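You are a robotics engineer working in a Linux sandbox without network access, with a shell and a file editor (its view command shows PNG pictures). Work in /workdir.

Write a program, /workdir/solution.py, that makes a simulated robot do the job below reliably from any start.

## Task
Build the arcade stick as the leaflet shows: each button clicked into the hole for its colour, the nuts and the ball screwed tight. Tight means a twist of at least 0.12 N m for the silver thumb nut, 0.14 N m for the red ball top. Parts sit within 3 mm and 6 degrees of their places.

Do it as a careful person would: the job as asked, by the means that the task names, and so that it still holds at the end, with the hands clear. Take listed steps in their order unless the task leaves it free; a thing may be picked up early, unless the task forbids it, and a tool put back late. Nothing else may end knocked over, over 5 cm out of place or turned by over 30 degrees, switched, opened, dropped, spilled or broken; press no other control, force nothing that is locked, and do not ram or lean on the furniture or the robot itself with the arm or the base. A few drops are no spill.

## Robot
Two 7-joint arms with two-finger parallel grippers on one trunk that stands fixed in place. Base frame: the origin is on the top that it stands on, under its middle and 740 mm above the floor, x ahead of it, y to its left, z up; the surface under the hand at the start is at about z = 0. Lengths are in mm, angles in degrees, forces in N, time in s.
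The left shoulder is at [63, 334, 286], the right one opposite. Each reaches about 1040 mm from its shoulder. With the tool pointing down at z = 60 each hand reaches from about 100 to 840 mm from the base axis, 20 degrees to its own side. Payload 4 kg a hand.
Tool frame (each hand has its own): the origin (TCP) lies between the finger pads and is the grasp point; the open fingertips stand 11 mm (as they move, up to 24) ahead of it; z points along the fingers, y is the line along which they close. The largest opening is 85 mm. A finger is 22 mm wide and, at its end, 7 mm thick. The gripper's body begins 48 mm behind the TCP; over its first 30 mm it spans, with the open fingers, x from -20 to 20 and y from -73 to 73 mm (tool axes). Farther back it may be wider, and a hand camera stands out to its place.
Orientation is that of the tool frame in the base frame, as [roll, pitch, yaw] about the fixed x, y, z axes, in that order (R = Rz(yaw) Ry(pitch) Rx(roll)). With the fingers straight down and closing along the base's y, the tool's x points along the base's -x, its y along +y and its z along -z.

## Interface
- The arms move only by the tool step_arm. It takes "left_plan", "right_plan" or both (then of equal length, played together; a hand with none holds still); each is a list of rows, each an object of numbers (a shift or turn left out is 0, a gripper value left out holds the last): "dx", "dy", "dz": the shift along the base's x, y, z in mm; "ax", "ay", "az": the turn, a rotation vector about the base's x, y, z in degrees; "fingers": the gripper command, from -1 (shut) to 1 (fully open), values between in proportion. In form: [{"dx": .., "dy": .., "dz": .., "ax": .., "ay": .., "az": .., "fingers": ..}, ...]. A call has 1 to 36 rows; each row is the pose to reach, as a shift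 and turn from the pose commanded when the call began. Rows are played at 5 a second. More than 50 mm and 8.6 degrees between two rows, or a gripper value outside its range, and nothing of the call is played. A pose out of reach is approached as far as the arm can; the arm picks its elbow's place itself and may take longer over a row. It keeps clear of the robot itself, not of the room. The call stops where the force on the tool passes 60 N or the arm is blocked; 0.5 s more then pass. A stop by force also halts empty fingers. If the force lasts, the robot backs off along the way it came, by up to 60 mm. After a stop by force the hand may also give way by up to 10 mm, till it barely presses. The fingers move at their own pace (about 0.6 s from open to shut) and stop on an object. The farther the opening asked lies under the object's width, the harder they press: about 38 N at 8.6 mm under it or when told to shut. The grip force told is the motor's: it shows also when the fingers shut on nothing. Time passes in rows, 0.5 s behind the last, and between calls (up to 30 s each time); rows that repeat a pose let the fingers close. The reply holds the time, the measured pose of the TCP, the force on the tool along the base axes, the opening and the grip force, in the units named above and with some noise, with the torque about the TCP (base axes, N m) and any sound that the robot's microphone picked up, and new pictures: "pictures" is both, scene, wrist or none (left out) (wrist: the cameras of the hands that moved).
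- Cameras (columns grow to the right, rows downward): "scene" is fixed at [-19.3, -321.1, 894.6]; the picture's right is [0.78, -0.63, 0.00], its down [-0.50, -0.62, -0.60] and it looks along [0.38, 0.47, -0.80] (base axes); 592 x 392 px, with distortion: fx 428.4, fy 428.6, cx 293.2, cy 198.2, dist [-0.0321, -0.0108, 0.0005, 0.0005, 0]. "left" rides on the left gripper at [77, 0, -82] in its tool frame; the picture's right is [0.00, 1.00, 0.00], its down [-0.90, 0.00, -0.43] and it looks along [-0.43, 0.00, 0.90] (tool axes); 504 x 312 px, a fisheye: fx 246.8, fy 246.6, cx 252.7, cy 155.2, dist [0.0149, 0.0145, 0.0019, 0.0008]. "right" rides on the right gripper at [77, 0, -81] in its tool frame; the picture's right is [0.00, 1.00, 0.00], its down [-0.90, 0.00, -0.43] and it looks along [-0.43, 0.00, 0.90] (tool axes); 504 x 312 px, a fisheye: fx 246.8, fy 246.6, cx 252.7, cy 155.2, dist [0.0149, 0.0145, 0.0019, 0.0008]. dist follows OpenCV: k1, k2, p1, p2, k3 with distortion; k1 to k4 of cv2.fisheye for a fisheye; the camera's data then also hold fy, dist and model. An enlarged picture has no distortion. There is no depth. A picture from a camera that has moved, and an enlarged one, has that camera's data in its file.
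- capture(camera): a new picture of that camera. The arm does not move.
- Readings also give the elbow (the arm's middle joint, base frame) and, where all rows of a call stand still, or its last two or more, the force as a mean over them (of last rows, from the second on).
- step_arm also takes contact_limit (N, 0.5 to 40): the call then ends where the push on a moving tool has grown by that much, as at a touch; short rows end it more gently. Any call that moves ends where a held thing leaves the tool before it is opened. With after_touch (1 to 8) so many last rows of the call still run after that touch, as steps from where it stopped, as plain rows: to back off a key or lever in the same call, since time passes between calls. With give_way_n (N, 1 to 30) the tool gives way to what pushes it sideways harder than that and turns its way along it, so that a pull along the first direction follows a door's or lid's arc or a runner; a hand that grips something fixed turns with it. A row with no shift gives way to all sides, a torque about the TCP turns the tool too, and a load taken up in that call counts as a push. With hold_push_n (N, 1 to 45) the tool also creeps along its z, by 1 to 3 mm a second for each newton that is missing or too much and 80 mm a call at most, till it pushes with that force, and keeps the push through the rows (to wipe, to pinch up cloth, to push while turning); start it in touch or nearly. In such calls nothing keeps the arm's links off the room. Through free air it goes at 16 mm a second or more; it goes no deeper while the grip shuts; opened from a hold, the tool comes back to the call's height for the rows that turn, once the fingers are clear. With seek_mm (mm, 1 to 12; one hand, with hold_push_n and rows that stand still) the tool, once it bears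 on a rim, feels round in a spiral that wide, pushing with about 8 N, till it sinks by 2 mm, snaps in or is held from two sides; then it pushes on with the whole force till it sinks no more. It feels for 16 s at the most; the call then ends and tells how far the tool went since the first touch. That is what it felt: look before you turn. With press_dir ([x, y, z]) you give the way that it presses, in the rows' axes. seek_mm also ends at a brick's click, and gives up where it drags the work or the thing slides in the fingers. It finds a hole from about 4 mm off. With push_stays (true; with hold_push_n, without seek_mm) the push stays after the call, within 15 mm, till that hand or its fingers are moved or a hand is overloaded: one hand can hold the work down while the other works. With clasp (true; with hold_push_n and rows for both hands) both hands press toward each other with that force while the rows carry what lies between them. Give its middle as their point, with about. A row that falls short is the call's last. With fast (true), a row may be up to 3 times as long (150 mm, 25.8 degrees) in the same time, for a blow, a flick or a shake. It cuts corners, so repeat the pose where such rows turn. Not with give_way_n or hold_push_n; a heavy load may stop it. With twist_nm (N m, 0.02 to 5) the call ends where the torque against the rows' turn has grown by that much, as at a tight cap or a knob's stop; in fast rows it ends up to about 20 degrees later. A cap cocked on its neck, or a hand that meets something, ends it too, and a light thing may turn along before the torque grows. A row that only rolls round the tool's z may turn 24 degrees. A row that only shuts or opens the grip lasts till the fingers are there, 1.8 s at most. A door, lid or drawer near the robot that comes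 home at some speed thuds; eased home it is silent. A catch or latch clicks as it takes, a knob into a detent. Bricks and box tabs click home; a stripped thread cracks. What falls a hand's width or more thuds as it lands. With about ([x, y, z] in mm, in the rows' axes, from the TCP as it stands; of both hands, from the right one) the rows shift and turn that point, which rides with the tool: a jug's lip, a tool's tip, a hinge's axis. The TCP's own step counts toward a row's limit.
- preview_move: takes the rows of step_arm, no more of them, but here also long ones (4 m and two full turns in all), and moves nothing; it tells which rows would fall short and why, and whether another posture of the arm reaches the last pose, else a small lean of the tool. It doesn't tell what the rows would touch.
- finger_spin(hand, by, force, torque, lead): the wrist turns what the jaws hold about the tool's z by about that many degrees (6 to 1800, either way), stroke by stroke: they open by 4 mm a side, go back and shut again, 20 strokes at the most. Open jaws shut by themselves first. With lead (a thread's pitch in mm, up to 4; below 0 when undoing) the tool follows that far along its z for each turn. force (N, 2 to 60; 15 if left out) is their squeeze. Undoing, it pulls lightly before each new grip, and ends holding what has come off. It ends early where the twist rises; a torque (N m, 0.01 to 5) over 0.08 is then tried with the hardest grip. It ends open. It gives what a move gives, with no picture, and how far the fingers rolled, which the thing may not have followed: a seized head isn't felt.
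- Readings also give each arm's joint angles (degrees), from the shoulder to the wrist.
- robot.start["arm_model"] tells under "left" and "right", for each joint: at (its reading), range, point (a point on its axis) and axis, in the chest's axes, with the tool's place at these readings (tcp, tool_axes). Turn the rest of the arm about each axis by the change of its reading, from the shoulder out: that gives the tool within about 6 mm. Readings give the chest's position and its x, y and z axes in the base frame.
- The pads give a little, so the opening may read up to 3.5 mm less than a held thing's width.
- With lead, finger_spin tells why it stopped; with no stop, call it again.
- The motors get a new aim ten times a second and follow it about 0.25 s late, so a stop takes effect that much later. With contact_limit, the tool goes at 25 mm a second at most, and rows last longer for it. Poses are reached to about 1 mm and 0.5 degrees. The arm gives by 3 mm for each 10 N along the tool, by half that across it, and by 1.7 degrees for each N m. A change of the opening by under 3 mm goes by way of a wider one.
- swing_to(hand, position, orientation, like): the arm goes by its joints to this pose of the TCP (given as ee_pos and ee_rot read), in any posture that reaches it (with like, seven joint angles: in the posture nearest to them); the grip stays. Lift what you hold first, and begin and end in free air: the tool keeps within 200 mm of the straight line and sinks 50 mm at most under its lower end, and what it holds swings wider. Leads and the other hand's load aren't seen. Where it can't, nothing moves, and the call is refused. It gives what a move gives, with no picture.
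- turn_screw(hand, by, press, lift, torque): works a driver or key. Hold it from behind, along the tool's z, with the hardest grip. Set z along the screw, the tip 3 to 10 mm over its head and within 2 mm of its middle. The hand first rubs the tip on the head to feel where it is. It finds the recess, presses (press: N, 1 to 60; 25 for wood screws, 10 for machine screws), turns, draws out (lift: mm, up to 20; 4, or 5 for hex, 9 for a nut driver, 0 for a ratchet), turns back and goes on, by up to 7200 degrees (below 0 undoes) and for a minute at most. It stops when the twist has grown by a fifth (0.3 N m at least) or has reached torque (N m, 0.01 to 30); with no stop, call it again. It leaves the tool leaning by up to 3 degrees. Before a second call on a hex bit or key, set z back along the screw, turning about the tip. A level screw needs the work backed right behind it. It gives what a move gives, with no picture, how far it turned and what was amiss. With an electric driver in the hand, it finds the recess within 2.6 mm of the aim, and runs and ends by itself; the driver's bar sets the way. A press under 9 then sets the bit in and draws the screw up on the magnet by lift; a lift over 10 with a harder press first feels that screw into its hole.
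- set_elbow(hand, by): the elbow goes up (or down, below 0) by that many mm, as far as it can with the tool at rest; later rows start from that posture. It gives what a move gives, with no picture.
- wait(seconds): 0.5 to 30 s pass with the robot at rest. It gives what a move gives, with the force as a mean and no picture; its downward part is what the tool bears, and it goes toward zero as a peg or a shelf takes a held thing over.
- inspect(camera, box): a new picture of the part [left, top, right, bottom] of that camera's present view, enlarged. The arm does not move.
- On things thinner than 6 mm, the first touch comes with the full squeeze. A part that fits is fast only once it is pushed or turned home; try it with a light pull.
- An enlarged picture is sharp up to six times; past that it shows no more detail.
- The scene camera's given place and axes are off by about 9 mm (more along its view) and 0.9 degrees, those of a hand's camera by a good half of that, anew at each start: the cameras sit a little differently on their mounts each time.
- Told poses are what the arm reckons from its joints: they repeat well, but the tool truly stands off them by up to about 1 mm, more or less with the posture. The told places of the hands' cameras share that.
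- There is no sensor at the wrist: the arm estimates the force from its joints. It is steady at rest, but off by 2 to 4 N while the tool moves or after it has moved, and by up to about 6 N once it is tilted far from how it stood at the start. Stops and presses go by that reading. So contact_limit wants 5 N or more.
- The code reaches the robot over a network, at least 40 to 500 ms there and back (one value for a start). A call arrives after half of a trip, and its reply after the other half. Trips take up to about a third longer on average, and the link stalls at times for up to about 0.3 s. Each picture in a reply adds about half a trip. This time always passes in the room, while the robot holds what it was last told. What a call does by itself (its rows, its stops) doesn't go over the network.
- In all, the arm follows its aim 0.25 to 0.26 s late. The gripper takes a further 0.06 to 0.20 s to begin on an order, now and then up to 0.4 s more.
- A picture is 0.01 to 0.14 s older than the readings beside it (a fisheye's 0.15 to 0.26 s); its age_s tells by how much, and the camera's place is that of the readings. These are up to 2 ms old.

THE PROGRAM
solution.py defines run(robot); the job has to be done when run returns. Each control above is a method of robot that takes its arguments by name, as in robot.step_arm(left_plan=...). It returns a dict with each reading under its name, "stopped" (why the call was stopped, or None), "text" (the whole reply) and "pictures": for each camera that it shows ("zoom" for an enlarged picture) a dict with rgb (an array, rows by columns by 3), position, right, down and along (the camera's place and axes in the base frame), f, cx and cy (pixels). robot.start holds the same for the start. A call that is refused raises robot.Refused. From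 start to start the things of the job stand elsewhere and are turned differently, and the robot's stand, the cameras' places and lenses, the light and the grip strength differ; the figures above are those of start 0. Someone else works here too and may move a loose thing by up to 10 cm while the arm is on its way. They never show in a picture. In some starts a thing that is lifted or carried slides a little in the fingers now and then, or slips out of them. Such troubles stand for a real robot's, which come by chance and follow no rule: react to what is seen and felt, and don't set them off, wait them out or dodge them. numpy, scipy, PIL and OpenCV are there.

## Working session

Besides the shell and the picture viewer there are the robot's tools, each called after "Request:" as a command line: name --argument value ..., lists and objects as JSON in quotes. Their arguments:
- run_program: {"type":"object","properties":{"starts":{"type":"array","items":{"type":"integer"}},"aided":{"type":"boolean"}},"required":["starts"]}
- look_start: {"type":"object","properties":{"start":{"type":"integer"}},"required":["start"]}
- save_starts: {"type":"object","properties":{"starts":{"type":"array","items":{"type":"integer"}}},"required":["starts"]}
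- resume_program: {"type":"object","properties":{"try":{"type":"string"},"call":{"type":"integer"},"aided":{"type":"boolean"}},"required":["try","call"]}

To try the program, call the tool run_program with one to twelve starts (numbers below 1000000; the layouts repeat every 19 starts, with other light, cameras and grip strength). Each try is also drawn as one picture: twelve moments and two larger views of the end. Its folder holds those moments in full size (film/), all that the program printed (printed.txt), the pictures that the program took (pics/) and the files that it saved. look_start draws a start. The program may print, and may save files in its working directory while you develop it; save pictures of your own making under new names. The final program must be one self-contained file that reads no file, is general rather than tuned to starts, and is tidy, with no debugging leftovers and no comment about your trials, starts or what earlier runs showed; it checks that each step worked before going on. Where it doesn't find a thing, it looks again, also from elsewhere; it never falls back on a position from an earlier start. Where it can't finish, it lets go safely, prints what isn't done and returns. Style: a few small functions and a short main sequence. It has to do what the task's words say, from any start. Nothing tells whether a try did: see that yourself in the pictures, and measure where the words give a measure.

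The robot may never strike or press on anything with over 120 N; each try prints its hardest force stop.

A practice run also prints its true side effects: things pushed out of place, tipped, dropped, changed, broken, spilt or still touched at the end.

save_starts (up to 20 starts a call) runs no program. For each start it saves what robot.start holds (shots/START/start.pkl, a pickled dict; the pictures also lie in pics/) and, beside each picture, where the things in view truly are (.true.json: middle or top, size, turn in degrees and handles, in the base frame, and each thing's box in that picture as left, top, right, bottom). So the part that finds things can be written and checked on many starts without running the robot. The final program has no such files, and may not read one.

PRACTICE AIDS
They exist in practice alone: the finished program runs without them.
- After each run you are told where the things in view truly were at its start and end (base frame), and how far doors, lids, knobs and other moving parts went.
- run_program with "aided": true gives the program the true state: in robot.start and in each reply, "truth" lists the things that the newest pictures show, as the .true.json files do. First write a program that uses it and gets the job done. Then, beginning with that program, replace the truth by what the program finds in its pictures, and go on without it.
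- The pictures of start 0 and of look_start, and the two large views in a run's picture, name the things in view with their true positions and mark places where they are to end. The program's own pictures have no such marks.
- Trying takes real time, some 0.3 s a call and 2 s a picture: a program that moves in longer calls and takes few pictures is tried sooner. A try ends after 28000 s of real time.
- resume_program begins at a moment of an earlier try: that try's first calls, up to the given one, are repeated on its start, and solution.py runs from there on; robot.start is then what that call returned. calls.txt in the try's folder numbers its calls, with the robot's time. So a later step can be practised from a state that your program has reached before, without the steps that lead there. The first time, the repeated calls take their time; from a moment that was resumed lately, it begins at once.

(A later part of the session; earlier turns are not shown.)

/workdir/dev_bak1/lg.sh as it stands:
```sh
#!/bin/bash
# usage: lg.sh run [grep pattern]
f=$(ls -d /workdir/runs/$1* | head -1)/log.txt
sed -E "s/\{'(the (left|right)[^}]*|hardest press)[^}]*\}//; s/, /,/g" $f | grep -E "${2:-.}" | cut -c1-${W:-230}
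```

```bash
cd /workdir; cat dev/s8_parts.py dev/s9_main.py dev/debug.py dev/mk.sh dev/lg.sh dev/e8.py
```

```text
# ---------------------------------------------------------------- the loose parts

WRISTS = range(-165, 166, 15)
Grip = namedtuple("Grip", "kind foot lean")     # the foot's place in the tool's frame, and the tool's lean


def usual_grip(kind, lean=0):
    tips = tool_pose((kind.tips + lean / 8) * UP, 0, lean)
    return Grip(kind, apply(np.linalg.inv(tips), (0, 0, 0)) + tip_reach(kind.width) * UP, lean)


def holding(grip, foot, heading):
    """The tool's pose when the part's foot is at this point."""
    return tool_pose(foot, heading, grip.lean) @ frame(-grip.foot)


def approach(bench, hand, grips, foot, clearance, attempt, facing=None):
    """Travels to over a place with the freest turn of the wrist. Returns the grip and the heading."""
    clash, options = bench.clash(), []
    for grip in grips:
        points = hull(grip.kind.width + clearance)
        for wrist in WRISTS:
            heading = heading_of(hand.stance(foot, wrist))
            pose = holding(grip, foot, heading)
            cost = clash(apply(pose, points)) + 4 * grip.lean + 0.1 * abs(wrist - hand.wrist(hand.pose))
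            if facing is not None:
                cost += 0.2 * gap((pose @ CAMERA_IN_TOOL)[:3, 3], facing)
            if hand.attains(pose):
                options.append((cost, grip, heading))
    distinct = []
    for _, grip, heading in sorted(options, key=lambda option: option[0]):
        if all(grip.lean != other.lean or abs(wrap(heading - taken)) > 25 for other, taken in distinct):
            distinct.append((grip, heading))
    for grip, heading in distinct[attempt % 3:][:8]:
        try:
            bench.travel(hand, hand.over(holding(grip, foot, heading)))
        except NoWay:
            continue
        if hand.can_move(holding(grip, foot, heading)):
            return grip, heading
    raise Setback(f"the {hand.name} hand finds no way down")


def look_around(bench, hand, point):
    """Searches the surroundings of a place for the parts that are missed."""
    wrist = np.clip(hand.wrist(hand.pose), -165, 165)
    bench.take_stock([bench.view_from(hand, point * (1, 1, 0) + 80 * towards(angle) + 290 * UP, wrist, point, 170)
                      for angle in (180, 60, -60)])


def pick(bench, hand, part, attempt):
    """Lifts a part off the table, and returns how it is held."""
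    kind = part.kind
    bench.forget(part)
    bench.last_seen = part.point
    grip, heading = approach(bench, hand, [usual_grip(kind, lean) for lean in (0, 12)], part.point, 14, attempt)
    over_top = kind.height - kind.tips
    hand.descend(raised(holding(grip, part.point, heading), max(over_top + 20, 48 - kind.tips)), opening=kind.width + 14)
    point = pinpoint(hand.look(part.point + kind.height / 2 * UP, 36), kind, part.point)
    if point is None:
        raise Setback(f"the {kind.name} is not where it was")
    hand.descend(raised(holding(grip, point, heading), over_top + 6))
    hand.descend(holding(grip, point, heading), step=4)
    grip = grip._replace(foot=apply(np.linalg.inv(hand.pose), point) * (1, 0, 1))
    hand.grip(0)
    if abs(hand.opening - kind.width + 0.5) > 3:
        hand.release(kind.width + 14)
        raise Setback(f"the fingers did not close on a {kind.name}")
    hand.load = apply(np.linalg.inv(hand.pose), np.vstack([circle(point + z * UP, kind.ring[0])[::4] for z in (0, kind.height)]))
    hand.grasp = grip
    hand.rise()
    return grip


def check_load(hand, grip):
    """Looks at the part in the fingers, and returns the grip as it truly is."""
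    kind = grip.kind
    if hand.opening < kind.width - 5:
        hand.release(OPEN)
        raise Setback(f"the {kind.name} slipped out of the fingers")
    pose = frame(apply(hand.pose, grip.foot), heading_of(hand.pose) * UP)
    view = hand.look(pose[:3, 3] + kind.height / 2 * UP, 32, at_load=True)
    pose, quality = align([view], kind.shape, pose, (0, 1), (3, 2, 1, 0.6))
    return grip._replace(foot=apply(np.linalg.inv(hand.pose), pose[:3, 3]))


def lower(hand, goal, kind):
    """Lowers the held part into its seat, feeling for the way if it meets a rim. Returns whether it is in."""
    hand.descend(raised(goal, kind.entry - kind.rest + 5))
    hand.move(raised(goal, -2), step=2.5, contact_limit=7)
    for _ in range(2):
        if hand.point[2] > goal[2, 3] + 2.5:
            hand.press(10, seek_mm=4)
    if kind in BUTTONS and hand.point[2] < goal[2, 3] + 6:
        hand.press(18)
    return hand.point[2] < goal[2, 3] + 2.5


def is_fitted(bench, hand, kind, seat, height):
    """Whether a look from where the hand is shows the part in its seat, its foot at this height."""
    pose = bench.case @ frame(seat + (height - kind.home) * UP)
    view = hand.look(apply(pose, max(kind.home, 0) * UP), 40)
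    return search_near([view], fitted_shape(kind), pose, grid(1.5, 0.5), 0.8)[1] > 0.7 * kind.par


def insert(bench, hand, grip, seat, attempt):
    """Puts the held part into a seat."""
    kind = grip.kind
    for retry in range(3):
        foot = apply(bench.case, seat + kind.rest * UP)
        _, heading = approach(bench, hand, [grip], foot, 7, attempt + retry, bench.case[:3, 3])
        bench.last_seen = foot
        grip = hand.grasp = check_load(hand, grip)
        check_panel(bench, hand)
        if lower(hand, holding(grip, apply(bench.case, seat + kind.rest * UP), heading), kind):
            break
        hand.rise()
    else:
        raise Setback(f"the {kind.name} does not go in")
    hand.release(kind.width + 7)
    hand.rise(OPEN)
    if not is_fitted(bench, hand, kind, seat, kind.rest if kind.thread else kind.home):
        raise Setback(f"the {kind.name} is not in its place")
    bench.fitted.append(Part(kind, seat))


def put_down(bench, hand, takers):
    """Stands the held part on a free spot that these hands reach."""
    grip, clash = hand.grasp, bench.clash()
    room = np.vstack([circle((0, 0, z), radius) for radius, z in ((1, 3), (20, 3), (40, 3), (65, 40), (100, 100))])
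    spots = [spot for spot in grid(300, 15) + (300, 80, 0) if all(taker.reaches(spot + 40 * UP) for taker in takers)]
    spot = min(spots, key=lambda spot: clash(spot + room) + 0.2 * gap(spot, hand.point))
    _, heading = approach(bench, hand, [grip], spot, 14, 0)
    hand.descend(raised(holding(grip, spot, heading), 15))
    hand.move(raised(holding(grip, spot, heading), -3), step=2, contact_limit=6)
    hand.release(grip.kind.width + 14)
    hand.rise(OPEN)
    bench.loose.append(Part(grip.kind, spot))
    bench.last_seen = None


def fit_one(bench, kind, attempt):
    """Takes a part of this kind to a seat, beginning with the seats and parts that only one hand reaches."""
    def able(point):
        return [hand for hand in bench.hands if hand.reaches(point + (kind.tips + 23) * UP)]

    if bench.last_seen is not None:
        point, bench.last_seen = bench.last_seen, None
        look_around(bench, next(hand for hand in bench.hands if not hand.parked), point)
    if not any(part.kind is kind for part in bench.loose):
        views = survey(bench, attempt + 1)
        bench.take_stock(views)
    parts = [part for part in bench.loose if part.kind is kind and able(part.point)]
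    if not parts:
        raise Setback(f"no {kind.name} is to be seen within reach")
    seat = min(bench.seats(kind), key=lambda seat: len(able(apply(bench.case, seat + kind.rest * UP))))
    takers = able(apply(bench.case, seat + kind.rest * UP))
    if not takers:
        raise Unfinished(f"the seat of a {kind.name} is out of reach")
    hand, part = min(((hand, part) for part in parts for hand in able(part.point)),
                     key=lambda pair: (pair[0] not in takers, pair[0].parked, len(able(pair[1].point))))
    grip = pick(bench, hand, part, attempt)
    if hand not in takers:
        put_down(bench, hand, bench.hands)
        hand, part = takers[0], bench.loose[-1]
        grip = pick(bench, hand, part, 0)
    insert(bench, hand, grip, seat, 0)
    bench.last_seen = None


def tighten(bench, part, attempt):
    """Screws a part down until it is tight. The farther arm does it, as its elbow swings inwards."""
    kind, seat = part
    grip, (lead, torque) = usual_grip(kind), kind.thread
    foot = apply(bench.case, seat + kind.rest * UP)
    hand = max(bench.hands, key=lambda hand: (hand.reaches(foot + 25 * UP), gap(hand.shoulder, foot)))
    _, heading = approach(bench, hand, [grip], foot, 12, attempt, bench.case[:3, 3])
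    check_panel(bench, hand)
    goal = holding(grip, apply(bench.case, seat + kind.rest * UP), heading)
    hand.descend(raised(goal, kind.height), opening=kind.width + 12)
    hand.descend(goal, step=4)
    for _ in range(4):
        stopped = hand.call("finger_spin", hand=hand.name, by=1800, force=15, torque=torque, lead=lead)["stopped"]
        if stopped:
            break
    hand.rise(OPEN)
    if "rose to the torque" not in (stopped or ""):
        raise Setback(f"the {kind.name} did not come tight")
    if not is_fitted(bench, hand, kind, seat, kind.home):
        raise Setback(f"the {kind.name} is not screwed right down")


# ---------------------------------------------------------------- the job

def free_hands(bench):
    """Lifts the hand at work clear, and stands what it still holds on the table."""
    for hand in bench.hands:
        if not hand.parked:
            if len(hand.load) and hand.opening < 5:
                hand.release(OPEN)
            hand.rise()
            if len(hand.load) and hand.grasp:
                put_down(bench, hand, [hand])
            hand.release(OPEN)


def persist(bench, step, *arguments, attempts=5):
    """Carries out a step, starting it afresh after each setback."""
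    for attempt in range(attempts):
        try:
            if attempt:
                free_hands(bench)
            return step(bench, *arguments, attempt)
        except Setback as setback:
            print(f"Trying again: {setback}")
            reason = str(setback)
    raise Unfinished(reason)


def build(bench):
    for hand in sorted(bench.hands, key=lambda hand: abs(hand.point[1])):
        bench.stand_ready(hand)
    persist(bench, mount_panel, attempts=4)
    bench.done.append("panel")
    for kind in KINDS:
        for _ in kind.seats:
            persist(bench, fit_one, kind)
        for part in bench.fitted:
            if part.kind is kind and kind.thread:
                persist(bench, tighten, part, attempts=3)
        bench.done.append(kind.name)


def run(robot):
    bench = Bench(robot)
    try:
        build(bench)
        print("The arcade stick is built.")
    except (Unfinished, Setback) as trouble:
        left = [name for name in ["panel"] + [kind.name for kind in KINDS] if name not in bench.done]
        print(f"Stopped: {trouble}. Not done: {', '.join(left)}.")
    try:
        free_hands(bench)
        for hand in bench.hands:
            if not hand.parked:
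                bench.stand_ready(hand)
    except Setback as trouble:
        print(f"The hands could not be taken clear: {trouble}.")


# ---- development only
import pickle as _pk, time as _tm, traceback as _tb, sys as _sys
np.set_printoptions(suppress=True, linewidth=200, precision=2)
_SHOTS = []
_LOG = open('log.txt', 'w')
def log(*a): print(*a, file=_LOG, flush=True)
def xy(p): return np.round(np.r_[p[:3, 3], turn_of(p)], 2)
_SKIP = ('call', 'play', '<listcomp>', '<genexpr>', '<lambda>', 'enlarge', 'run', '_run', '<module>', '_run_code', '_run_module_as_main', 'f', 'w', 'look', 'move', 'persist', 'build')
def _chain(n=3):
    fr = _sys._getframe(1); chain = []
    while fr and len(chain) < n:
        if fr.f_code.co_name not in _SKIP and fr.f_code.co_name[0] != '_' and fr.f_code.co_filename == _chain.__code__.co_filename: chain.append(fr.f_code.co_name)
        fr = fr.f_back
    return '<'.join(chain)
class _Spy:
    def __init__(s, robot):
        if 'left' not in robot.start.get('pictures', {}) or 'right' not in robot.start['pictures']:
            robot.start['pictures'] = {h: robot.capture(camera=h)['pictures'][h] for h in SIDE}
        s.r = robot; s.start = robot.start; s.Refused = robot.Refused; s.n = 0; s.hands = {}; s.truth = None; s.lasth = 'left'
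    def __getattr__(s, name):
        def f(**kw):
            try: r = getattr(s.r, name)(**kw)
            except s.Refused as e: s.n += 1; log('#%d REFUSED' % s.n, _chain(), kw, e); raise
            s.n += 1; tag = _chain()
            if r.get('truth'): s.truth = r['truth']
            if name == 'inspect':
                p = dict(r['pictures']['zoom']); p['tag'] = tag; p['hand'] = kw['camera']; p['call'] = s.n
                h = s.hands[kw['camera']]
                p['mount'] = h.camera.mount.copy(); p['white'] = h.camera.white; p['tool'] = h.pose; p['opening'] = h.opening; p['truth'] = r.get('truth')
                p['jpg'] = cv2.imencode('.png', p.pop('rgb'))[1]
                _SHOTS.append(p); log('#%d shot %d' % (s.n, len(_SHOTS) - 1), tag)
            elif name == 'preview_move':
                if 'every row is in reach' not in r['text']: log('#%d PREVIEW' % s.n, r['text'][:400].replace('\n', ' | '))
            elif 'time' in r:
                h = kw.get('hand') or ('left' if 'left_plan' in kw else 'right' if 'right_plan' in kw else s.lasth); s.lasth = h
                std = ('time', 'stopped', 'text', 'pictures', 'truth', 'chest position', 'chest axes')
                extra = {k: v for k, v in r.items() if k not in std and not k.startswith(('left_', 'right_', 'stopped in')) and 'joints allow' not in k and not k.startswith('hardest press')}
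                j = r[h + '_joint angles']
                log('#%d' % s.n, tag, h[0], 't', r['time'], r[h + '_ee_pos'], r[h + '_ee_rot'], 'F', r[h + '_force'], 'w', r[h + '_gripper_width'], r[h + '_grip_force'], 'e', np.round(r[h + '_elbow']).astype(int).tolist(), 'j3', round(j[2]), 'j7', round(j[6]), ('STOP ' + r['stopped'][:130]) if r['stopped'] else '', extra or '')
            return r
        return f
_hand_init = Hand.__init__
def _hi(self, robot, name, readings):
    _hand_init(self, robot, name, readings); robot.hands[name] = self
Hand.__init__ = _hi
_view_init = View.__init__
def _vi(self, picture, camera, blanks):
    _view_init(self, picture, camera, blanks); _SHOTS[-1]['blanks'] = blanks
View.__init__ = _vi
def _wrap(name, show):
    g = globals()[name]
    def w(*a, **k):
        r = g(*a, **k); t = show(r, *a, **k)
        if t: log('   ', name, _chain(2), t)
        return r
    globals()[name] = w
_wrap('align', lambda r, views, shape, pose, free, *a, **k: 'fit_mount' not in _chain(1) and '%s q%.2f d%s' % (xy(r[0]), r[1], xy(np.linalg.inv(pose) @ r[0])[list(free)]))
_wrap('search_near', lambda r, *a, **k: 'fit_mount' not in _chain(1) and '%s s%.2f' % (xy(r[0])[[0, 1, 2, 5]], r[1]))
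_wrap('search_plate', lambda r, *a, **k: r[1] > 0.6 and '%s s%.2f' % (xy(r[0])[[0, 1, 2, 5]], r[1]))
_wrap('fit_mount', lambda r, views, *a: '%s q%.2f mount %s' % (xy(r[0]), r[1], xy(views[0].camera.mount)))
_wrap('lies_on', lambda r, p, c: '%s %s' % (r, xy(np.linalg.inv(c) @ p)))
_wrap('lower', lambda r, hand, goal, kind: '%s %s off %s' % (kind.name, r, hand.point - goal[:3, 3]))
_wrap('colour_of', lambda r, views, t, kind, p: len(views) == 1 and r != kind.colour and 'COLOUR %s' % r)
_ts = Bench.take_stock
def _take_stock(self, views):
    _ts(self, views); log('    STOCK', len(self.loose), ' '.join('%s(%d,%d,%d)' % (p.kind.name[:3], *p.point) for p in self.loose)); np.save('relief.npy', self.relief.astype(np.int16))
Bench.take_stock = _take_stock
_sb = Setback.__init__
def _si(self, *a): _sb(self, *a); log('!! SETBACK', _chain(), *a)
Setback.__init__ = _si
_pick = pick
def pick(bench, hand, part, attempt):
    log('== PICK', part.kind.name, part.point, hand.name, attempt); return _pick(bench, hand, part, attempt)
_build = build
def build(bench):
    global _BENCH
    _BENCH = bench; _build(bench)
_run = run
def run(robot):
    t0 = _tm.time()
    try: _run(_Spy(robot))
    except Exception:
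        log(_tb.format_exc()); print(_tb.format_exc()[-600:])
    _pk.dump(_SHOTS, open('shots.pkl', 'wb')); log('real', _tm.time() - t0, 'cpu', _tm.process_time())
#!/bin/bash
cd /workdir; cat dev/s[0-9]_*.py dev/debug.py "$@" > solution.py; python3 -m py_compile solution.py
#!/bin/bash
# usage: lg.sh run from to [grep pattern]   (call numbers)
f=$(ls -d /workdir/runs/$1* | head -1)/log.txt
awk -v a=$2 -v b=$3 '/^#[0-9]+/{n=substr($1,2)+0} n>=a&&n<=b' $f | sed -E "s/, /,/g; s/; the commanded pose[^{]*//; s/<fit_one//; s/<mount_panel//; s/<pick<pick/<pick/; s/ +/ /g; s/ e \[[^]]*\] j3 [-0-9]+//; s/STOP stopped( in row [0-9]+)? \([a-z ]+\):/STOP/; s/the force on the tool changed by as much as was asked/touch/; s/ 0\. 0\. / /g" | grep -E "${4:-.}" | cut -c1-${W:-200}

def build(bench):
    L,R=bench.hands
    L.camera.mount=frame((-0.03,4.67,6.05),(-0.01,-0.04,-0.12)); R.camera.mount=frame((-0.03,1.65,-3.63),(-0.26,-0.27,-0.34))
    bench.case=bench.panel=frame((271.6,144.7,52),(0,0,-89.8)); bench.relief=np.zeros(CELLS.shape[:2],np.float32); L.parked=True
    def tq(tag): log('   torque',tag,R.read('torque'),R.read('force'),R.read('joint angles'))
    def goto(stud,wrist,lean=0):
        grip=usual_grip(NUT,lean); foot=apply(bench.case,(*stud,0)); heading=heading_of(R.stance(foot,wrist))
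        bench.travel(R,R.over(holding(grip,foot,heading))); check_panel(bench,R); foot=apply(bench.case,(*stud,0))
        R.descend(raised(holding(grip,foot,heading),20),opening=30); R.descend(holding(grip,foot,heading),step=4); return foot,grip,heading
    def turn(foot,grip,a,b,step,**o):
        n=int(abs(b-a)/step)+1
        return R.play([row(*R.way_to(holding(grip,foot,h))) for h in np.linspace(a,b,n+1)[1:]],**o)['stopped']
    def nut(foot):
        R.look(foot,40); t=[t for t in R.robot.truth if 'nut' in t['name'] and gap(t['centre'],foot)<10]; log('   NUT',[(u['centre'],u['yaw']) for u in t])
    def mean(tag):
        v=[]
        for _ in range(3): R.call('wait',seconds=0.5); v.append(R.read('torque')[2])
        log('   TZ',tag,v,R.read('grip_force'))
    def stroke(foot,grip,heading,arc,step,opening,**o):
        R.grip(opening); st=turn(foot,grip,heading,heading-arc,step,**o); log('   tz',R.read('torque')[2],R.read('grip_force'))
        if st or not o: mean('end'); nut(foot)
        done=wrap(heading-heading_of(R.pose)); R.grip(28); turn(foot,grip,heading-done,heading,8)
        return st
    foot,grip,heading=goto((-111,71),75); nut(foot)
    for k in range(18):
        if stroke(foot,grip,heading,144,8.1,14.5,twist_nm=0.2): log('STOPPED',k); break
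    mean('free')
    for opening in (14.5,14.5,0,0):
        stroke(foot,grip,heading,36,3,opening,twist_nm=0.25)
    for opening in (16,14,12,0):
        stroke(foot,grip,heading,24,3,opening)
    stroke(foot,grip,heading,90,6,0)
    R.call('finger_spin',hand='right',by=40,force=15,torque=0.22,lead=0.8); nut(foot)
    R.rise(OPEN); is_fitted(bench,R,NUT,np.array([-111,71,0.]),0); is_fitted(bench,R,NUT,np.array([-111,71,0.]),4.5)
```

View /workdir/start0/pics/000_scene.png

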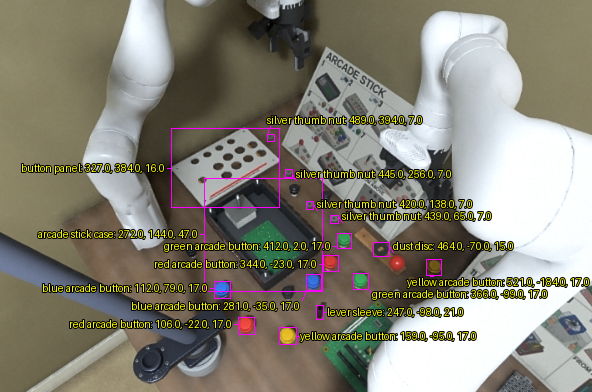

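```bash
cd /workdir; ls runs; cat dev/lib.py dev/ed.py dev/mont.py dev/nospin.py; nproc; free -g
```

```text
002_start1
003_start0
004_start0
005_start0
006_start0
007_start10
007_start3
007_start9
008_start0
009_start0
010_start0
011_start0
012_start0
013_start0
014_start19
014_start20
014_start21
014_start22
014_start23
014_start24
014_start25
014_start26
014_start27
014_start28
014_start29
014_start30
015_start0
016_start19
016_start20
016_start29
017_start19
017_start20
017_start24
017_start29
018_start19
019_start19
020_start19
import glob, pickle, sys
for f in sorted(glob.glob('/workdir/dev/s[0-9]_*.py')): exec(compile(open(f).read(), f, 'exec'))
np.set_printoptions(suppress=True,linewidth=200,precision=2)
def load(n,f='shots.pkl'): return pickle.load(open(sorted(glob.glob('/workdir/runs/%s*'%n))[0]+'/'+f,'rb'))
def draw(view,shape,pose,im=None,col=(0,255,255)):
    im=np.ascontiguousarray(view.rgb[:,:,::-1]) if im is None else im
    for u,v in view.pixels(moved(pose,outline_in(view,shape,pose))[:,:3]):
        if 0<=u<im.shape[1] and 0<=v<im.shape[0]: im[int(round(min(v,im.shape[0]-1))),int(round(min(u,im.shape[1]-1)))]=col
    return im
def mont(ims,cols,sz=504,out='/workdir/tmp/a.png'):
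    ims=[cv2.resize(x,(sz,int(sz*x.shape[0]/x.shape[1])),interpolation=cv2.INTER_AREA) for x in ims]
    while len(ims)%cols: ims.append(np.zeros_like(ims[0]))
    cv2.imwrite(out,np.vstack([np.hstack(ims[k:k+cols]) for k in range(0,len(ims),cols)]))
def xy(p): return np.r_[p[:3,3],turn_of(p)]
_load=load
def load(n):
    S=_load(n)
    for p in S:
        if 'jpg' in p: p['rgb']=cv2.imdecode(p.pop('jpg'),1)
    return S
def cam(m=None,w=None): return SimpleNamespace(mount=np.eye(4) if m is None else m,white=np.ones(3,np.float32) if w is None else w)
def V(p,c=None):
    v=View(p,c or cam(p['mount'],p.get('white')),p['blanks'] if 'blanks' in p else [apply(p['tool'],f) for f in finger_corners(p['opening'])]); v.rgb=p['rgb']; v.tool=p['tool']; return v
import json,time
def truth(k):
    T=[]
    for f in glob.glob(f'/workdir/shots/{k%19}/pics/*.true.json'):
        for t in json.load(open(f))['things']:
            if not any(t['name']==u['name'] and t['centre']==u['centre'] for u in T): T.append(t)
    return T
def sub(f,a,b,cnt=1):
    f='/workdir/dev/'+f; s=open(f).read(); assert s.count(a)>=1 and (cnt==0 or s.count(a)==cnt),(f,a,s.count(a)); open(f,'w').write(s.replace(a,b))
def between(f,a,b,new):
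    f='/workdir/dev/'+f; s=open(f).read(); i=s.index(a); j=s.index(b,i) if b else len(s); open(f,'w').write(s[:i]+new+s[j:])
exec(open('/workdir/dev/lib.py').read())
S=load(sys.argv[1]); ims=[]
for i in eval(sys.argv[2]):
    if i>=len(S): continue
    x=np.ascontiguousarray(S[i]['rgb'][::-1,::-1,::-1]); cv2.putText(x,f"{i} {S[i].get('tag','')[:40]}",(3,18),0,0.6,(0,255,255),2); ims.append(x)
mont(ims,int(sys.argv[3]),int(sys.argv[4]) if len(sys.argv)>4 else 400); print(len(S))
def tighten(bench, part, attempt): pass
2
               total        used        free      shared  buff/cache   available
Mem:               3           0           3           0           0           3
Swap:              0           0           0
```

```bash
cd /workdir; W=190 dev/lg.sh 020 0 40; cat runs/020_start19/calls.txt | sed -n '135,150p' | cut -c1-400
```

```text
#1 swing<travel<goto r t 325.5 [342.1,256.3,170.2] [179.8,0.0,139.1] F [0.9,-1.2,-0.4] w 85.3 0.0 j7 74 
#2 shot 0 check_panel<goto
 align check_panel<goto [271.35 145.65 52. -89.79] q0.90 d[-0.95 -0.25 0.01]
#3 descend<goto r t 329.4 [341.9,256.3,97.6] [-180.0,0.1,139.5] F [0.7,0.0,0.6] w 29.6 0.0 j7 74 
#4 descend<goto r t 331.0 [341.9,256.4,77.0] [-180.0,0.1,139.5] F [0.7,0.0,0.3] w 29.6 0.2 j7 74 
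#5 shot 1 nut
 NUT [([342.0,255.0,63.0],20.0)]
#6 grip<stroke r t 332.5 [341.3,255.7,77.7] [-179.8,0.1,139.5] F [-1.1,-2.2,1.1] w 20.0 16.4 j7 74 
#7 turn<stroke r t 336.8 [343.1,255.1,77.2] [179.9,-0.3,-5.0] F [0.0,-4.2,0.2] w 19.7 16.8 j7 -56 
 tz 0.05 16.8
#8 grip<stroke r t 338.4 [343.1,255.1,77.2] [179.9,-0.3,-5.1] F [-0.1,0.7,0.3] w 28.1 0.1 j7 -56 
#9 turn<stroke r t 343.0 [341.0,258.8,78.2] [-179.9,0.2,139.7] F [0.1,-1.2,0.5] w 28.1 0.0 j7 73 
#10 grip<stroke r t 344.3 [339.4,257.5,78.5] [-179.4,0.3,139.7] F [-1.1,-3.0,0.6] w 19.1 14.0 j7 73 
#11 turn<stroke r t 349.4 [345.7,255.0,78.0] [179.1,-0.2,-5.0] F [1.5,-6.6,2.8] w 19.1 14.5 j7 -57 
 tz 0.06 14.5
#12 grip<stroke r t 351.3 [345.6,254.9,77.9] [179.1,-0.1,-5.1] F [0.7,0.5,0.8] w 27.5 0.0 j7 -57 
#13 turn<stroke r t 355.9 [340.3,260.6,77.8] [-179.4,0.0,139.5] F [1.1,-0.6,1.3] w 27.5 0.0 j7 74 
#14 grip<stroke r t 357.0 [337.9,258.7,77.8] [-179.2,0.2,139.6] F [-1.6,-3.0,2.1] w 19.7 13.9 j7 74 
#15 turn<stroke r t 361.2 [347.3,254.9,77.6] [179.4,-0.2,-4.9] F [4.2,-5.2,1.1] w 19.1 13.5 j7 -57 
 tz 0.03 13.5
#16 grip<stroke r t 362.9 [347.3,254.8,77.6] [179.6,-0.2,-4.9] F [1.2,-0.7,0.6] w 27.5 0.1 j7 -57 
#17 turn<stroke r t 367.4 [338.1,260.9,78.6] [-179.8,0.1,139.5] F [0.3,0.5,0.4] w 27.5 0.0 j7 73 
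#18 grip<stroke r t 368.4 [337.2,259.6,77.8] [-179.6,0.2,139.4] F [-1.5,-2.9,0.9] w 20.0 16.5 j7 72 
#19 turn<stroke r t 372.7 [346.6,254.6,77.6] [179.9,-0.5,-5.0] F [3.4,-2.9,-0.1] w 19.1 15.5 j7 -57 
 tz -0.01 15.5
#20 grip<stroke r t 374.4 [346.6,254.6,77.6] [180.0,-0.5,-5.0] F [0.2,-0.1,-0.4] w 27.5 0.1 j7 -57 
#21 turn<stroke r t 378.8 [338.0,259.6,77.7] [-180.0,0.3,139.6] F [-0.3,-0.5,0.7] w 27.5 0.1 j7 73 
#22 grip<stroke r t 379.9 [337.7,258.8,77.4] [-179.8,0.3,139.5] F [-0.7,-1.0,1.1] w 19.7 16.6 j7 72 
#23 turn<stroke r t 384.1 [346.3,254.7,77.3] [179.8,-0.1,-5.1] F [3.5,-1.2,-1.5] w 19.1 15.7 j7 -57 
 tz -0.06 15.7
#24 grip<stroke r t 385.7 [341.8,257.3,78.3] [-179.8,0.3,-4.6] F [-0.2,-0.6,-1.2] w 28.4 0.1 j7 -56 
#25 turn<stroke r t 390.1 [341.8,256.0,77.3] [179.8,0.0,139.1] F [0.2,0.2,-0.8] w 28.4 0.1 j7 72 
#26 grip<stroke r t 391.2 [341.4,255.4,77.2] [180.0,0.0,139.3] F [-1.7,-2.3,0.3] w 19.7 14.2 j7 73 
#27 turn<stroke r t 395.4 [342.6,255.2,76.8] [179.6,-0.2,-4.6] F [-0.7,-4.5,-0.4] w 19.7 13.8 j7 -56 
 tz 0.06 13.8
#28 grip<stroke r t 396.9 [342.6,255.2,76.9] [179.7,-0.1,-4.5] F [0.1,-0.3,-0.5] w 27.5 0.1 j7 -56 
#29 turn<stroke r t 401.1 [341.1,258.7,78.4] [-179.5,0.1,139.2] F [-0.2,-0.2,-0.2] w 27.5 0.1 j7 73 
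#30 grip<stroke r t 402.2 [340.0,257.3,78.3] [-179.4,0.2,139.3] F [-2.8,-4.0,0.5] w 19.7 17.4 j7 73 
#31 turn<stroke r t 406.5 [344.8,254.9,78.2] [179.6,-0.4,-5.2] F [3.5,-3.5,0.1] w 19.7 16.5 j7 -57 
 tz 0.0 16.5
#32 grip<stroke r t 408.0 [342.5,257.1,77.9] [179.8,-0.2,-5.0] F [0.9,-0.6,-0.9] w 28.1 0.1 j7 -57 
#33 turn<stroke r t 412.5 [342.0,256.7,77.6] [179.8,0.0,139.6] F [0.9,-0.3,0.4] w 28.1 0.1 j7 73 
#34 grip<stroke r t 413.5 [341.2,255.8,77.8] [180.0,0.0,139.5] F [-0.5,-1.9,0.9] w 20.0 16.9 j7 73 
#35 turn<stroke r t 417.9 [343.1,255.1,77.6] [179.6,0.0,-5.0] F [0.7,-4.7,-1.0] w 20.0 16.6 j7 -57 
 tz 0.05 16.6
#36 grip<stroke r t 419.6 [343.0,255.1,77.6] [179.6,0.0,-5.1] F [0.7,0.1,-1.0] w 28.1 0.0 j7 -57 
#37 turn<stroke r t 424.0 [341.4,258.7,78.2] [-179.7,0.3,139.7] F [-0.1,-0.2,-0.2] w 28.1 0.0 j7 73 
#38 grip<stroke r t 425.1 [339.9,257.3,78.1] [-179.5,0.1,139.6] F [-1.4,-4.7,1.1] w 19.7 14.0 j7 73 
#39 turn<stroke r t 429.4 [345.1,255.2,77.4] [179.8,-0.2,-4.9] F [3.7,-4.7,-0.3] w 19.1 13.8 j7 -57 
 tz 0.02 13.8
#40 grip<stroke r t 431.1 [345.0,255.1,77.5] [179.8,-0.1,-5.1] F [0.5,0.4,-0.9] w 27.5 0.1 j7 -57 
135 320.6 s capture
136 320.8 s capture
137 325.5 s swing_to
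138 325.6 s inspect
139 329.4 s step_arm
140 331.0 s step_arm
141 331.2 s inspect
142 332.5 s step_arm
143 336.8 s step_arm
144 338.4 s step_arm
145 343.0 s step_arm
146 344.3 s step_arm
147 349.4 s step_arm
148 351.3 s step_arm
149 355.9 s step_arm
150 357.0 s step_arm
```

```bash
cd /workdir; W=190 dev/lg.sh 017_start19 135 200 | head -90
```

```text
#135 swing<stand_ready<call_up r t 323.4 [360.3,140.5,170.1] [179.9,0.0,57.2] F [0.4,-0.2,0.7] w 85.3 0.1 j7 0 
#136 swing<stand_ready<call_up r t 326.1 [359.8,-200.2,379.7] [-179.9,0.0,23.4] F [0.4,-1.3,0.9] w 85.3 0.1 j7 0 
#137 swing<call_up<travel r t 329.1 [476.4,-272.1,721.3] [-180.0,-45.0,8.0] F [1.2,-0.1,1.0] w 85.3 0.1 j7 0 
#138 swing<stand_ready<call_up l t 332.0 [359.9,199.7,380.1] [-180.0,0.3,-108.7] F [-0.6,-3.1,0.4] w 85.3 0.0 j7 85 
#139 swing<travel<approach l t 337.0 [359.7,340.2,259.5] [179.9,0.0,-11.3] F [-2.6,-2.2,1.3] w 85.3 0.1 j7 14 
#140 swing<travel<approach l t 338.9 [488.4,393.9,169.3] [180.0,0.1,4.7] F [-1.1,-2.9,0.4] w 85.3 0.0 j7 13 
#142 descend<pick l t 343.7 [487.7,393.3,72.4] [-179.9,0.0,4.7] F [-1.5,-2.5,1.4] w 33.6 0.1 j7 16 
#143 shot 37 pick<pick
 search_near pinpoint<pick [489. 393.5 ] s0.87
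 align pinpoint<pick [488.84 393.8 0. 0. ] q0.71 d[-0.16 0.3 ]
#144 descend<pick l t 345.9 [487.9,393.3,43.1] [-179.9,0.0,4.7] F [-3.3,-2.8,1.9] w 33.6 0.2 j7 17 
#145 descend<pick l t 347.5 [488.7,394.1,26.2] [-179.9,0.0,4.7] F [-2.6,-2.4,1.5] w 33.6 0.0 j7 18 
#146 grip<pick l t 348.8 [488.7,394.1,26.3] [-179.9,0.0,4.7] F [-2.6,-2.4,1.3] w 0.0 23.5 j7 18 
#147 grip<release<pick l t 350.0 [488.7,394.1,26.3] [-179.9,0.0,4.7] F [-2.7,-2.5,1.3] w 33.9 0.2 j7 18 
!! SETBACK pick<pick the fingers did not close on a thumb nut
#148 rise<free_hands l t 351.4 [489.0,393.3,41.4] [-179.9,-0.1,4.6] F [-3.6,-2.7,1.4] w 33.9 0.2 j7 17 
#149 rise<free_hands l t 353.1 [488.6,393.3,170.5] [-179.9,-0.1,4.7] F [-3.0,-1.5,2.0] w 33.9 0.1 j7 12 
#150 grip<release<free_hands l t 354.3 [488.5,393.8,170.5] [-179.9,-0.1,4.7] F [-2.8,-1.3,1.9] w 85.3 0.0 j7 12 
#151 swing<travel<view_from l t 356.1 [408.0,393.7,290.6] [180.0,0.0,0.2] F [-2.1,-2.1,1.6] w 85.3 0.1 j7 13 
#152 shot 38 view_from<look_around
#153 swing<travel<view_from l t 358.1 [528.3,413.3,289.7] [-179.9,0.0,5.3] F [-2.9,-3.1,0.9] w 85.3 0.1 j7 14 
#154 shot 39 view_from<look_around
#155 swing<travel<view_from l t 359.5 [502.3,399.2,290.4] [-179.9,-0.2,2.2] F [-1.6,-3.9,2.9] w 85.3 0.0 j7 13 
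#156 shot 40 view_from<look_around
 STOCK 16 bla(416,195,0) dus(464,-70,14) blu(111,78,0) bla(465,126,0) gre(410,2,0) yel(519,-182,0) blu(281,-35,0) sle(246,-97,0) gre(365,-98,0) red(342,-23,0) bla(110,206,0) bal(464,-119,0) 
== PICK thumb nut [449. 345.5 0. ] left 1
#157 swing<travel<approach l t 366.1 [448.6,345.3,170.0] [-179.8,0.1,94.8] F [-3.0,-1.5,1.3] w 85.3 0.0 j7 -87 
#159 descend<pick l t 370.9 [449.2,345.8,71.2] [179.8,-0.2,94.8] F [-2.8,-2.0,1.4] w 33.1 0.2 j7 -84 
#160 shot 41 pick<pick
 search_near pinpoint<pick [450. 346.5 ] s0.85
 align pinpoint<pick [449.69 345.94 0. 0. ] q0.67 d[-0.31 -0.56]
#161 descend<pick l t 373.0 [449.8,346.1,42.9] [179.8,-0.2,94.8] F [-2.3,-1.9,1.0] w 33.1 0.0 j7 -84 
#162 descend<pick l t 374.9 [450.5,346.1,31.3] [179.8,-0.2,94.7] F [-1.1,-2.2,2.7] w 33.6 0.1 j7 -84 STOP touch
!! SETBACK descend<pick the left hand met something on its way down
#163 rise<free_hands l t 376.1 [449.6,345.8,46.0] [179.7,-0.2,94.7] F [-3.0,-1.3,0.7] w 33.1 0.1 j7 -84 
#164 rise<free_hands l t 377.8 [449.8,345.9,170.0] [179.7,-0.2,94.7] F [-1.5,-3.2,0.8] w 33.1 0.1 j7 -87 
#165 grip<release<free_hands l t 379.1 [450.2,345.9,169.7] [180.0,0.0,94.8] F [-1.6,-3.4,0.7] w 85.3 0.0 j7 -87 
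#166 swing<travel<view_from l t 381.1 [368.9,345.5,290.6] [180.0,-0.1,91.3] F [-2.4,-4.0,2.1] w 85.3 0.0 j7 -88 
#167 shot 42 view_from<look_around
#168 swing<travel<view_from l t 383.0 [489.1,390.1,289.4] [-179.9,0.0,101.6] F [-1.9,-1.8,1.9] w 85.3 0.2 j7 -88 
#169 shot 43 view_from<look_around
#170 swing<travel<view_from l t 385.3 [419.6,339.8,260.4] [179.9,0.1,91.1] F [-2.2,-2.1,2.5] w 85.3 0.0 j7 -88 
#171 swing<travel<view_from l t 386.5 [439.0,276.1,290.2] [180.0,-0.2,79.9] F [-3.3,-2.6,2.2] w 85.3 0.1 j7 -87 
#172 shot 44 view_from<look_around
 STOCK 16 bla(416,195,0) dus(464,-70,14) blu(111,78,0) bla(465,126,0) gre(410,2,0) yel(519,-182,0) blu(281,-35,0) sle(246,-97,0) gre(365,-98,0) red(342,-23,0) bla(110,206,0) bal(464,-119,0) 
== PICK thumb nut [449. 345.5 0. ] left 2
#173 swing<travel<approach l t 389.5 [449.7,345.5,169.5] [-180.0,0.1,124.8] F [-1.7,-1.7,0.5] w 85.3 0.1 j7 -117 
#175 descend<pick l t 394.3 [447.9,345.3,71.7] [-180.0,0.0,124.7] F [-2.3,-2.0,2.0] w 33.6 0.0 j7 -113 
#176 shot 45 pick<pick
 search_near pinpoint<pick [449. 345.5 ] s0.81
 align pinpoint<pick [449.77 346.15 0. 0. ] q0.65 d[0.77 0.65]
#177 descend<pick l t 396.4 [448.9,346.0,43.2] [-180.0,0.1,124.7] F [-3.5,-2.8,3.3] w 33.6 0.2 j7 -112 
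#178 descend<pick l t 398.0 [449.7,346.1,26.1] [-180.0,0.1,124.7] F [-2.6,-1.3,1.9] w 33.6 0.1 j7 -111 
#179 grip<pick l t 399.2 [449.7,346.1,26.0] [-180.0,0.1,124.7] F [-2.6,-0.9,2.1] w 20.0 29.1 j7 -111 
#180 rise<pick l t 400.5 [449.5,346.1,41.0] [-180.0,0.1,124.7] F [-1.4,-1.9,1.1] w 20.0 28.8 j7 -113 
#181 rise<pick l t 402.2 [449.3,346.1,171.1] [-180.0,0.1,124.7] F [-2.2,-1.9,1.7] w 20.0 29.4 j7 -116 
#182 swing<travel<approach l t 405.1 [420.0,280.2,170.5] [-179.8,-0.2,141.8] F [-2.5,-3.2,0.6] w 20.0 28.3 j7 -148 
#183 swing<travel<approach l t 407.6 [343.4,33.8,170.2] [179.9,0.0,103.6] F [-2.8,-2.6,1.5] w 20.0 28.8 j7 -150 
#185 shot 46 check_load<insert
 align check_load<insert [343.34 33.38 144.1 -76.4 ] q0.45 d[ 0.45 -0.21]
#186 shot 47 check_panel<insert
 align check_panel<insert [271.34 143.49 52. -89.74] q0.99 d[ 1.09 -0.29 -0.1 ]
#187 descend<lower<insert l t 412.1 [343.2,33.4,94.4] [180.0,-0.1,103.6] F [-2.2,-3.3,2.0] w 20.0 28.9 j7 -149 
#188 lower<insert l t 414.0 [342.8,33.1,82.4] [179.9,0.0,103.6] F [-3.7,-1.4,6.6] w 20.0 28.7 j7 -149 
 lower insert thumb nut True off [-0.15 -0.15 -0.2 ]
#189 grip<release<insert l t 415.6 [342.7,33.1,82.4] [179.9,0.0,103.6] F [-2.9,-1.9,2.5] w 26.7 0.1 j7 -149 
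#190 rise<insert l t 416.9 [342.7,33.3,95.0] [179.9,0.0,103.6] F [-2.1,-3.1,0.8] w 26.7 0.1 j7 -149 
#191 rise<insert l t 418.2 [342.6,34.0,169.7] [179.8,0.0,103.6] F [-2.2,-2.8,1.6] w 26.7 0.1 j7 -149 
#192 grip<rise<insert l t 419.6 [342.7,33.8,169.3] [179.9,0.0,104.1] F [-2.3,-2.1,1.8] w 85.3 0.2 j7 -149 
#193 shot 48 is_fitted<insert
 search_near is_fitted<insert [342.35 32.31 56.5 -89.74] s0.72
== PICK black button [416. 195.5 0. ] left 0
#194 swing<travel<approach l t 421.9 [415.5,195.6,170.1] [-179.8,0.2,129.4] F [-2.5,-2.4,1.8] w 85.3 0.2 j7 -148 
#196 descend<pick l t 426.5 [416.1,195.4,77.7] [179.7,0.1,129.3] F [-1.3,-1.7,3.7] w 32.8 0.0 j7 -148 
#197 shot 49 pick<pick
 search_near pinpoint<pick [415. 195.5 ] s0.70
 align pinpoint<pick [415.56 195. 0. 0. ] q0.81 d[ 0.56 -0.5 ]
#198 descend<pick l t 428.0 [415.6,194.8,63.7] [179.7,0.1,129.3] F [-1.5,-2.0,2.2] w 32.8 0.1 j7 -148 
#199 descend<pick l t 429.2 [416.1,195.0,52.2] [179.7,-0.4,129.3] F [-2.6,-2.2,3.3] w 32.8 0.0 j7 -148 
#200 grip<pick l t 430.5 [415.9,194.7,52.7] [180.0,-0.4,129.3] F [-1.6,-2.5,2.8] w 18.8 28.7 j7 -147 
```

```bash
cd /workdir; grep -h -o "STOP.*" runs/0*/log.txt runs/0*/printed.txt 2>/dev/null | sed -E 's/[0-9]+(\.[0-9]+)?/N/g' | cut -c1-330 | sort | uniq -c | sort -rn | head -30; grep -h -i "commanded" runs/00*/printed.txt runs/01[0-3]*/printed.txt | sed -E 's/.*(stopped[^\\]{0,400}).*/\1/' | sed -E 's/[0-9]+(\.[0-9]+)?/N/g' | cut -c1-450| sort | uniq -c | sort -rn | head
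```

```text
     13 STOP stopped in row N (left hand): the force on the tool changed by as much as was asked; the commanded pose now lies on the row's line 
      9 STOP stopped in row N (right hand): the force on the tool changed by as much as was asked; the commanded pose now lies on the row's lin 
      9 STOP stopped in row N (left hand): the force on the tool changed by as much as was asked; the commanded pose now lies on the row's lin 
      8 STOP stopped in row N (left hand): the force on the tool changed by as much as was asked; the commanded pose now lies on the row's line, as far along as the tool got
      5 STOP stopped in row N (right hand): it sank and bears again, or is held from two sides; the commanded pose is now the measured one {'the right tool went since the first touch': [-N, -N, -N]}
      4 STOP stopped in row N (right hand): the force on the tool changed by as much as was asked; the commanded pose now lies on the row's li {'heard': 'snap'}
      4 STOP stopped in row N (left hand): the force on the tool changed by as much as was asked; the commanded pose now lies on the row's lin {'heard': 'snap'}
      2 STOP stopped in row N (right hand): it sank and bears again, or is held from two sides; the commanded pose is now the measured one {'the right tool went since the first touch': [-N, N, -N]}
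      2 STOP stopped in row N (left hand): the force on the tool passed its limit at N N (the readings are from after the stop); the commanded pose is now the measured one
      2 STOP stopped in row N (left hand): the arm was blocked; the commanded pose is now the measured one {'the left upper arm leant on something, up to N N': '', 'hardest press of base, trunk or arm so far': 'N N', 'stops so far': N}
      2 STOP stopped in row N (left hand): the arm was blocked (upper arm on something outside); the commanded pose is now the measured one {'the left upper arm leant on something, up to N N': '', 'hardest press of base, trunk or arm so far': 'N N', 'stops so far': N}
      2 STOP stopped in row N (left hand): it sank and bears again, or is held from two sides; the commanded pose is now the measured one {'the left tool went since the first touch': [-N, N, -N], 'heard': 'snap'}
      2 STOP stopped in row N (left hand): it sank and bears again, or is held from two sides; the commanded pose is now the measured one {'the left tool went since the first touch': [-N, -N, -N]}
      1 STOPPED',k); break
      1 STOPPED after N
      1 STOP stopped in row N (right hand): the torque grew by the amount asked; the commanded pose is now the measured one 
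      1 STOP stopped in row N (right hand): the force on the tool changed by as much as was asked; the commanded pose now lies on the row's li 
      1 STOP stopped in row N (right hand): it sank and bears again, or is held from two sides; the commanded pose is now the measured one {'the right tool went since the first touch': [N, N, -N]}
      1 STOP stopped in row N (left hand): the held thing left the tool; the commanded pose is now the measured one {'the left tool went since the first touch': [-N, -N, N]}
      1 STOP stopped in row N (left hand): the arm was blocked (forearm on something outside); the commanded pose is now the measured one
      1 STOP stopped in row N (left hand): it sank and bears again, or is held from two sides; the commanded pose is now the measured one {'the left tool went since the first touch': [N, N, -N]}
      1 STOP stopped (right hand): the held thing left the tool; the commanded pose is now the measured one {'stopped (right hand)': 'the held thing left the tool; the commanded pose is now the measured one'}
      1 STOP stopped (left hand): the held thing left the tool; the commanded pose is now the measured one {'heard': 'thud', 'stopped (left hand)': 'the held thing left the tool; the commanded pose is now the measured one'}
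     12 stopped in row N (left hand): the force on the tool changed by as much as was asked; the commanded pose now lies on the row's line, as far along as the tool got
      2 stopped in row N (left hand): the force on the tool passed its limit at N N (the readings are from after the stop); the commanded pose is now the measured one
      2 stopped in row N (left hand): the arm was blocked (forearm on something outside); the commanded pose is now the measured one
```

```bash
cd /workdir; W=170 dev/lg.sh 017_start19 200 330 'PICK|SETBACK|lower|press|grip<pick|check_load|is_fitted|STOP' | head -70
```

```text
#200 grip<pick l t 430.5 [415.9,194.7,52.7] [180.0,-0.4,129.3] F [-1.6,-2.5,2.8] w 18.8 28.7 j7 -147 
#205 shot 50 check_load<insert
 align check_load<insert [331.79 204.11 117.9 -40. ] q0.61 d[-0.46 -0.54]
#207 descend<lower<insert l t 438.9 [334.0,204.0,108.9] [179.8,0.2,140.5] F [-1.4,-3.3,3.2] w 18.8 28.4 j7 -164 
#208 lower<insert l t 442.4 [334.0,204.5,80.9] [179.7,0.2,140.5] F [-2.9,-2.3,2.8] w 18.8 29.0 j7 -158 STOP touch{'heard': 'snap'}
#209 press<lower<insert l t 443.7 [334.0,204.5,80.9] [179.7,0.2,140.5] F [-5.8,-0.7,18.6] w 18.8 28.2 j7 -157 
 lower insert black button True off [-0.14 0. 0.7 ]
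#214 shot 52 is_fitted<insert
 search_near is_fitted<insert [333.96 204.37 52. -89.64] s0.89
== PICK black button [465.5 126.5 0. ] left 0
#222 grip<pick l t 475.8 [460.2,125.3,53.5] [179.7,11.8,-176.7] F [-1.9,-2.5,0.5] w 18.3 28.2 j7 134 
#227 shot 54 check_load<insert
 align check_load<insert [333.82 164.32 116.32 13.74] q0.52 d[0.5 0.1]
#229 descend<lower<insert l t 484.3 [328.9,163.1,110.2] [-179.8,12.1,-166.2] F [-1.9,-4.8,-0.1] w 18.3 28.5 j7 106 
#230 lower<insert l t 487.9 [327.0,163.0,85.4] [179.9,12.0,-166.2] F [-4.9,-2.1,11.5] w 0.0 19.3 j7 102 STOP touch{'heard': 'snap'}
#231 press<lower<insert l t 493.7 [325.7,161.3,85.4] [-179.8,12.4,-166.1] F [-0.2,-3.6,2.2] w 0.0 23.4 j7 100 STOP the held thing left the tool{'the left tool went since 
#232 press<lower<insert l t 510.9 [324.8,166.6,85.1] [-179.5,12.0,-166.4] F [-8.7,-6.4,7.6] w 0.0 23.2 j7 101 {'the left tool went since the first touch': [-0.9,5.3,-0.2]
#233 press<lower<insert l t 512.2 [324.8,166.6,84.8] [-179.4,12.2,-166.3] F [-8.0,-4.7,18.1] w 0.0 18.8 j7 101 
 lower insert black button False off [-3.92 3.72 3.42]
#238 grip<release<check_load l t 518.3 [328.7,164.3,169.5] [-179.9,11.8,179.0] F [-1.8,-2.8,0.0] w 85.3 0.0 j7 133 
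!! SETBACK check_load<insert the black button slipped out of the fingers
== PICK black button [221. -19. 0.] left 1
#252 grip<pick l t 549.4 [220.3,-15.7,53.5] [-180.0,12.0,84.9] F [-3.3,-2.4,1.9] w 18.3 29.1 j7 -126 
#257 shot 60 check_load<insert
 align check_load<insert [333.7 164.85 116.91 -46.22] q0.57 d[-0.82 -0.43]
#259 descend<lower<insert l t 558.5 [331.8,167.2,114.9] [180.0,12.0,133.7] F [-2.6,-3.1,2.8] w 18.3 29.1 j7 -148 STOP touch
!! SETBACK descend<lower<insert the left hand met something on its way down
#265 put_down<free_hands l t 570.5 [432.0,233.5,53.6] [-180.0,12.0,134.9] F [-3.5,-1.4,1.2] w 18.3 28.6 j7 -125 STOP touch
== PICK black button [435. 230. 0.] left 2
#278 grip<pick l t 601.3 [434.2,230.8,53.4] [179.8,0.0,-149.6] F [-2.9,-3.2,2.8] w 18.8 28.8 j7 133 
#283 shot 63 check_load<insert
 align check_load<insert [334.12 164.75 116.8 14. ] q0.64 d[ 0.52 -0.27]
#285 descend<lower<insert l t 609.7 [334.4,164.6,114.5] [-179.7,0.0,-166.4] F [-2.5,-1.5,3.7] w 18.8 29.0 j7 136 STOP touch
!! SETBACK descend<lower<insert the left hand met something on its way down
#291 put_down<free_hands l t 621.6 [435.1,230.1,52.9] [179.9,-0.1,-150.1] F [-3.0,-3.0,2.5] w 18.8 28.5 j7 133 STOP touch
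== PICK black button [435. 230. 0.] left 3
#303 grip<pick l t 637.4 [435.5,229.3,53.1] [-179.9,0.0,-150.1] F [-1.4,-3.1,2.5] w 18.8 29.0 j7 134 
#308 shot 66 check_load<insert
 align check_load<insert [333.63 164.86 116.7 13.8 ] q0.64 d[-0.47 0.44]
#310 descend<lower<insert l t 645.9 [333.6,164.6,114.5] [179.9,0.0,-166.1] F [-2.6,-2.6,3.3] w 18.8 29.3 j7 136 STOP touch
!! SETBACK descend<lower<insert the left hand met something on its way down
#316 put_down<free_hands l t 657.9 [435.1,229.7,53.0] [-179.7,-0.1,-165.2] F [-3.2,-1.5,2.5] w 18.8 28.8 j7 148 STOP touch
== PICK black button [435. 230. 0.] left 4
#328 grip<pick l t 675.0 [435.7,229.9,52.3] [179.9,0.0,-135.0] F [-3.5,-4.0,1.1] w 18.8 28.6 j7 119 
```

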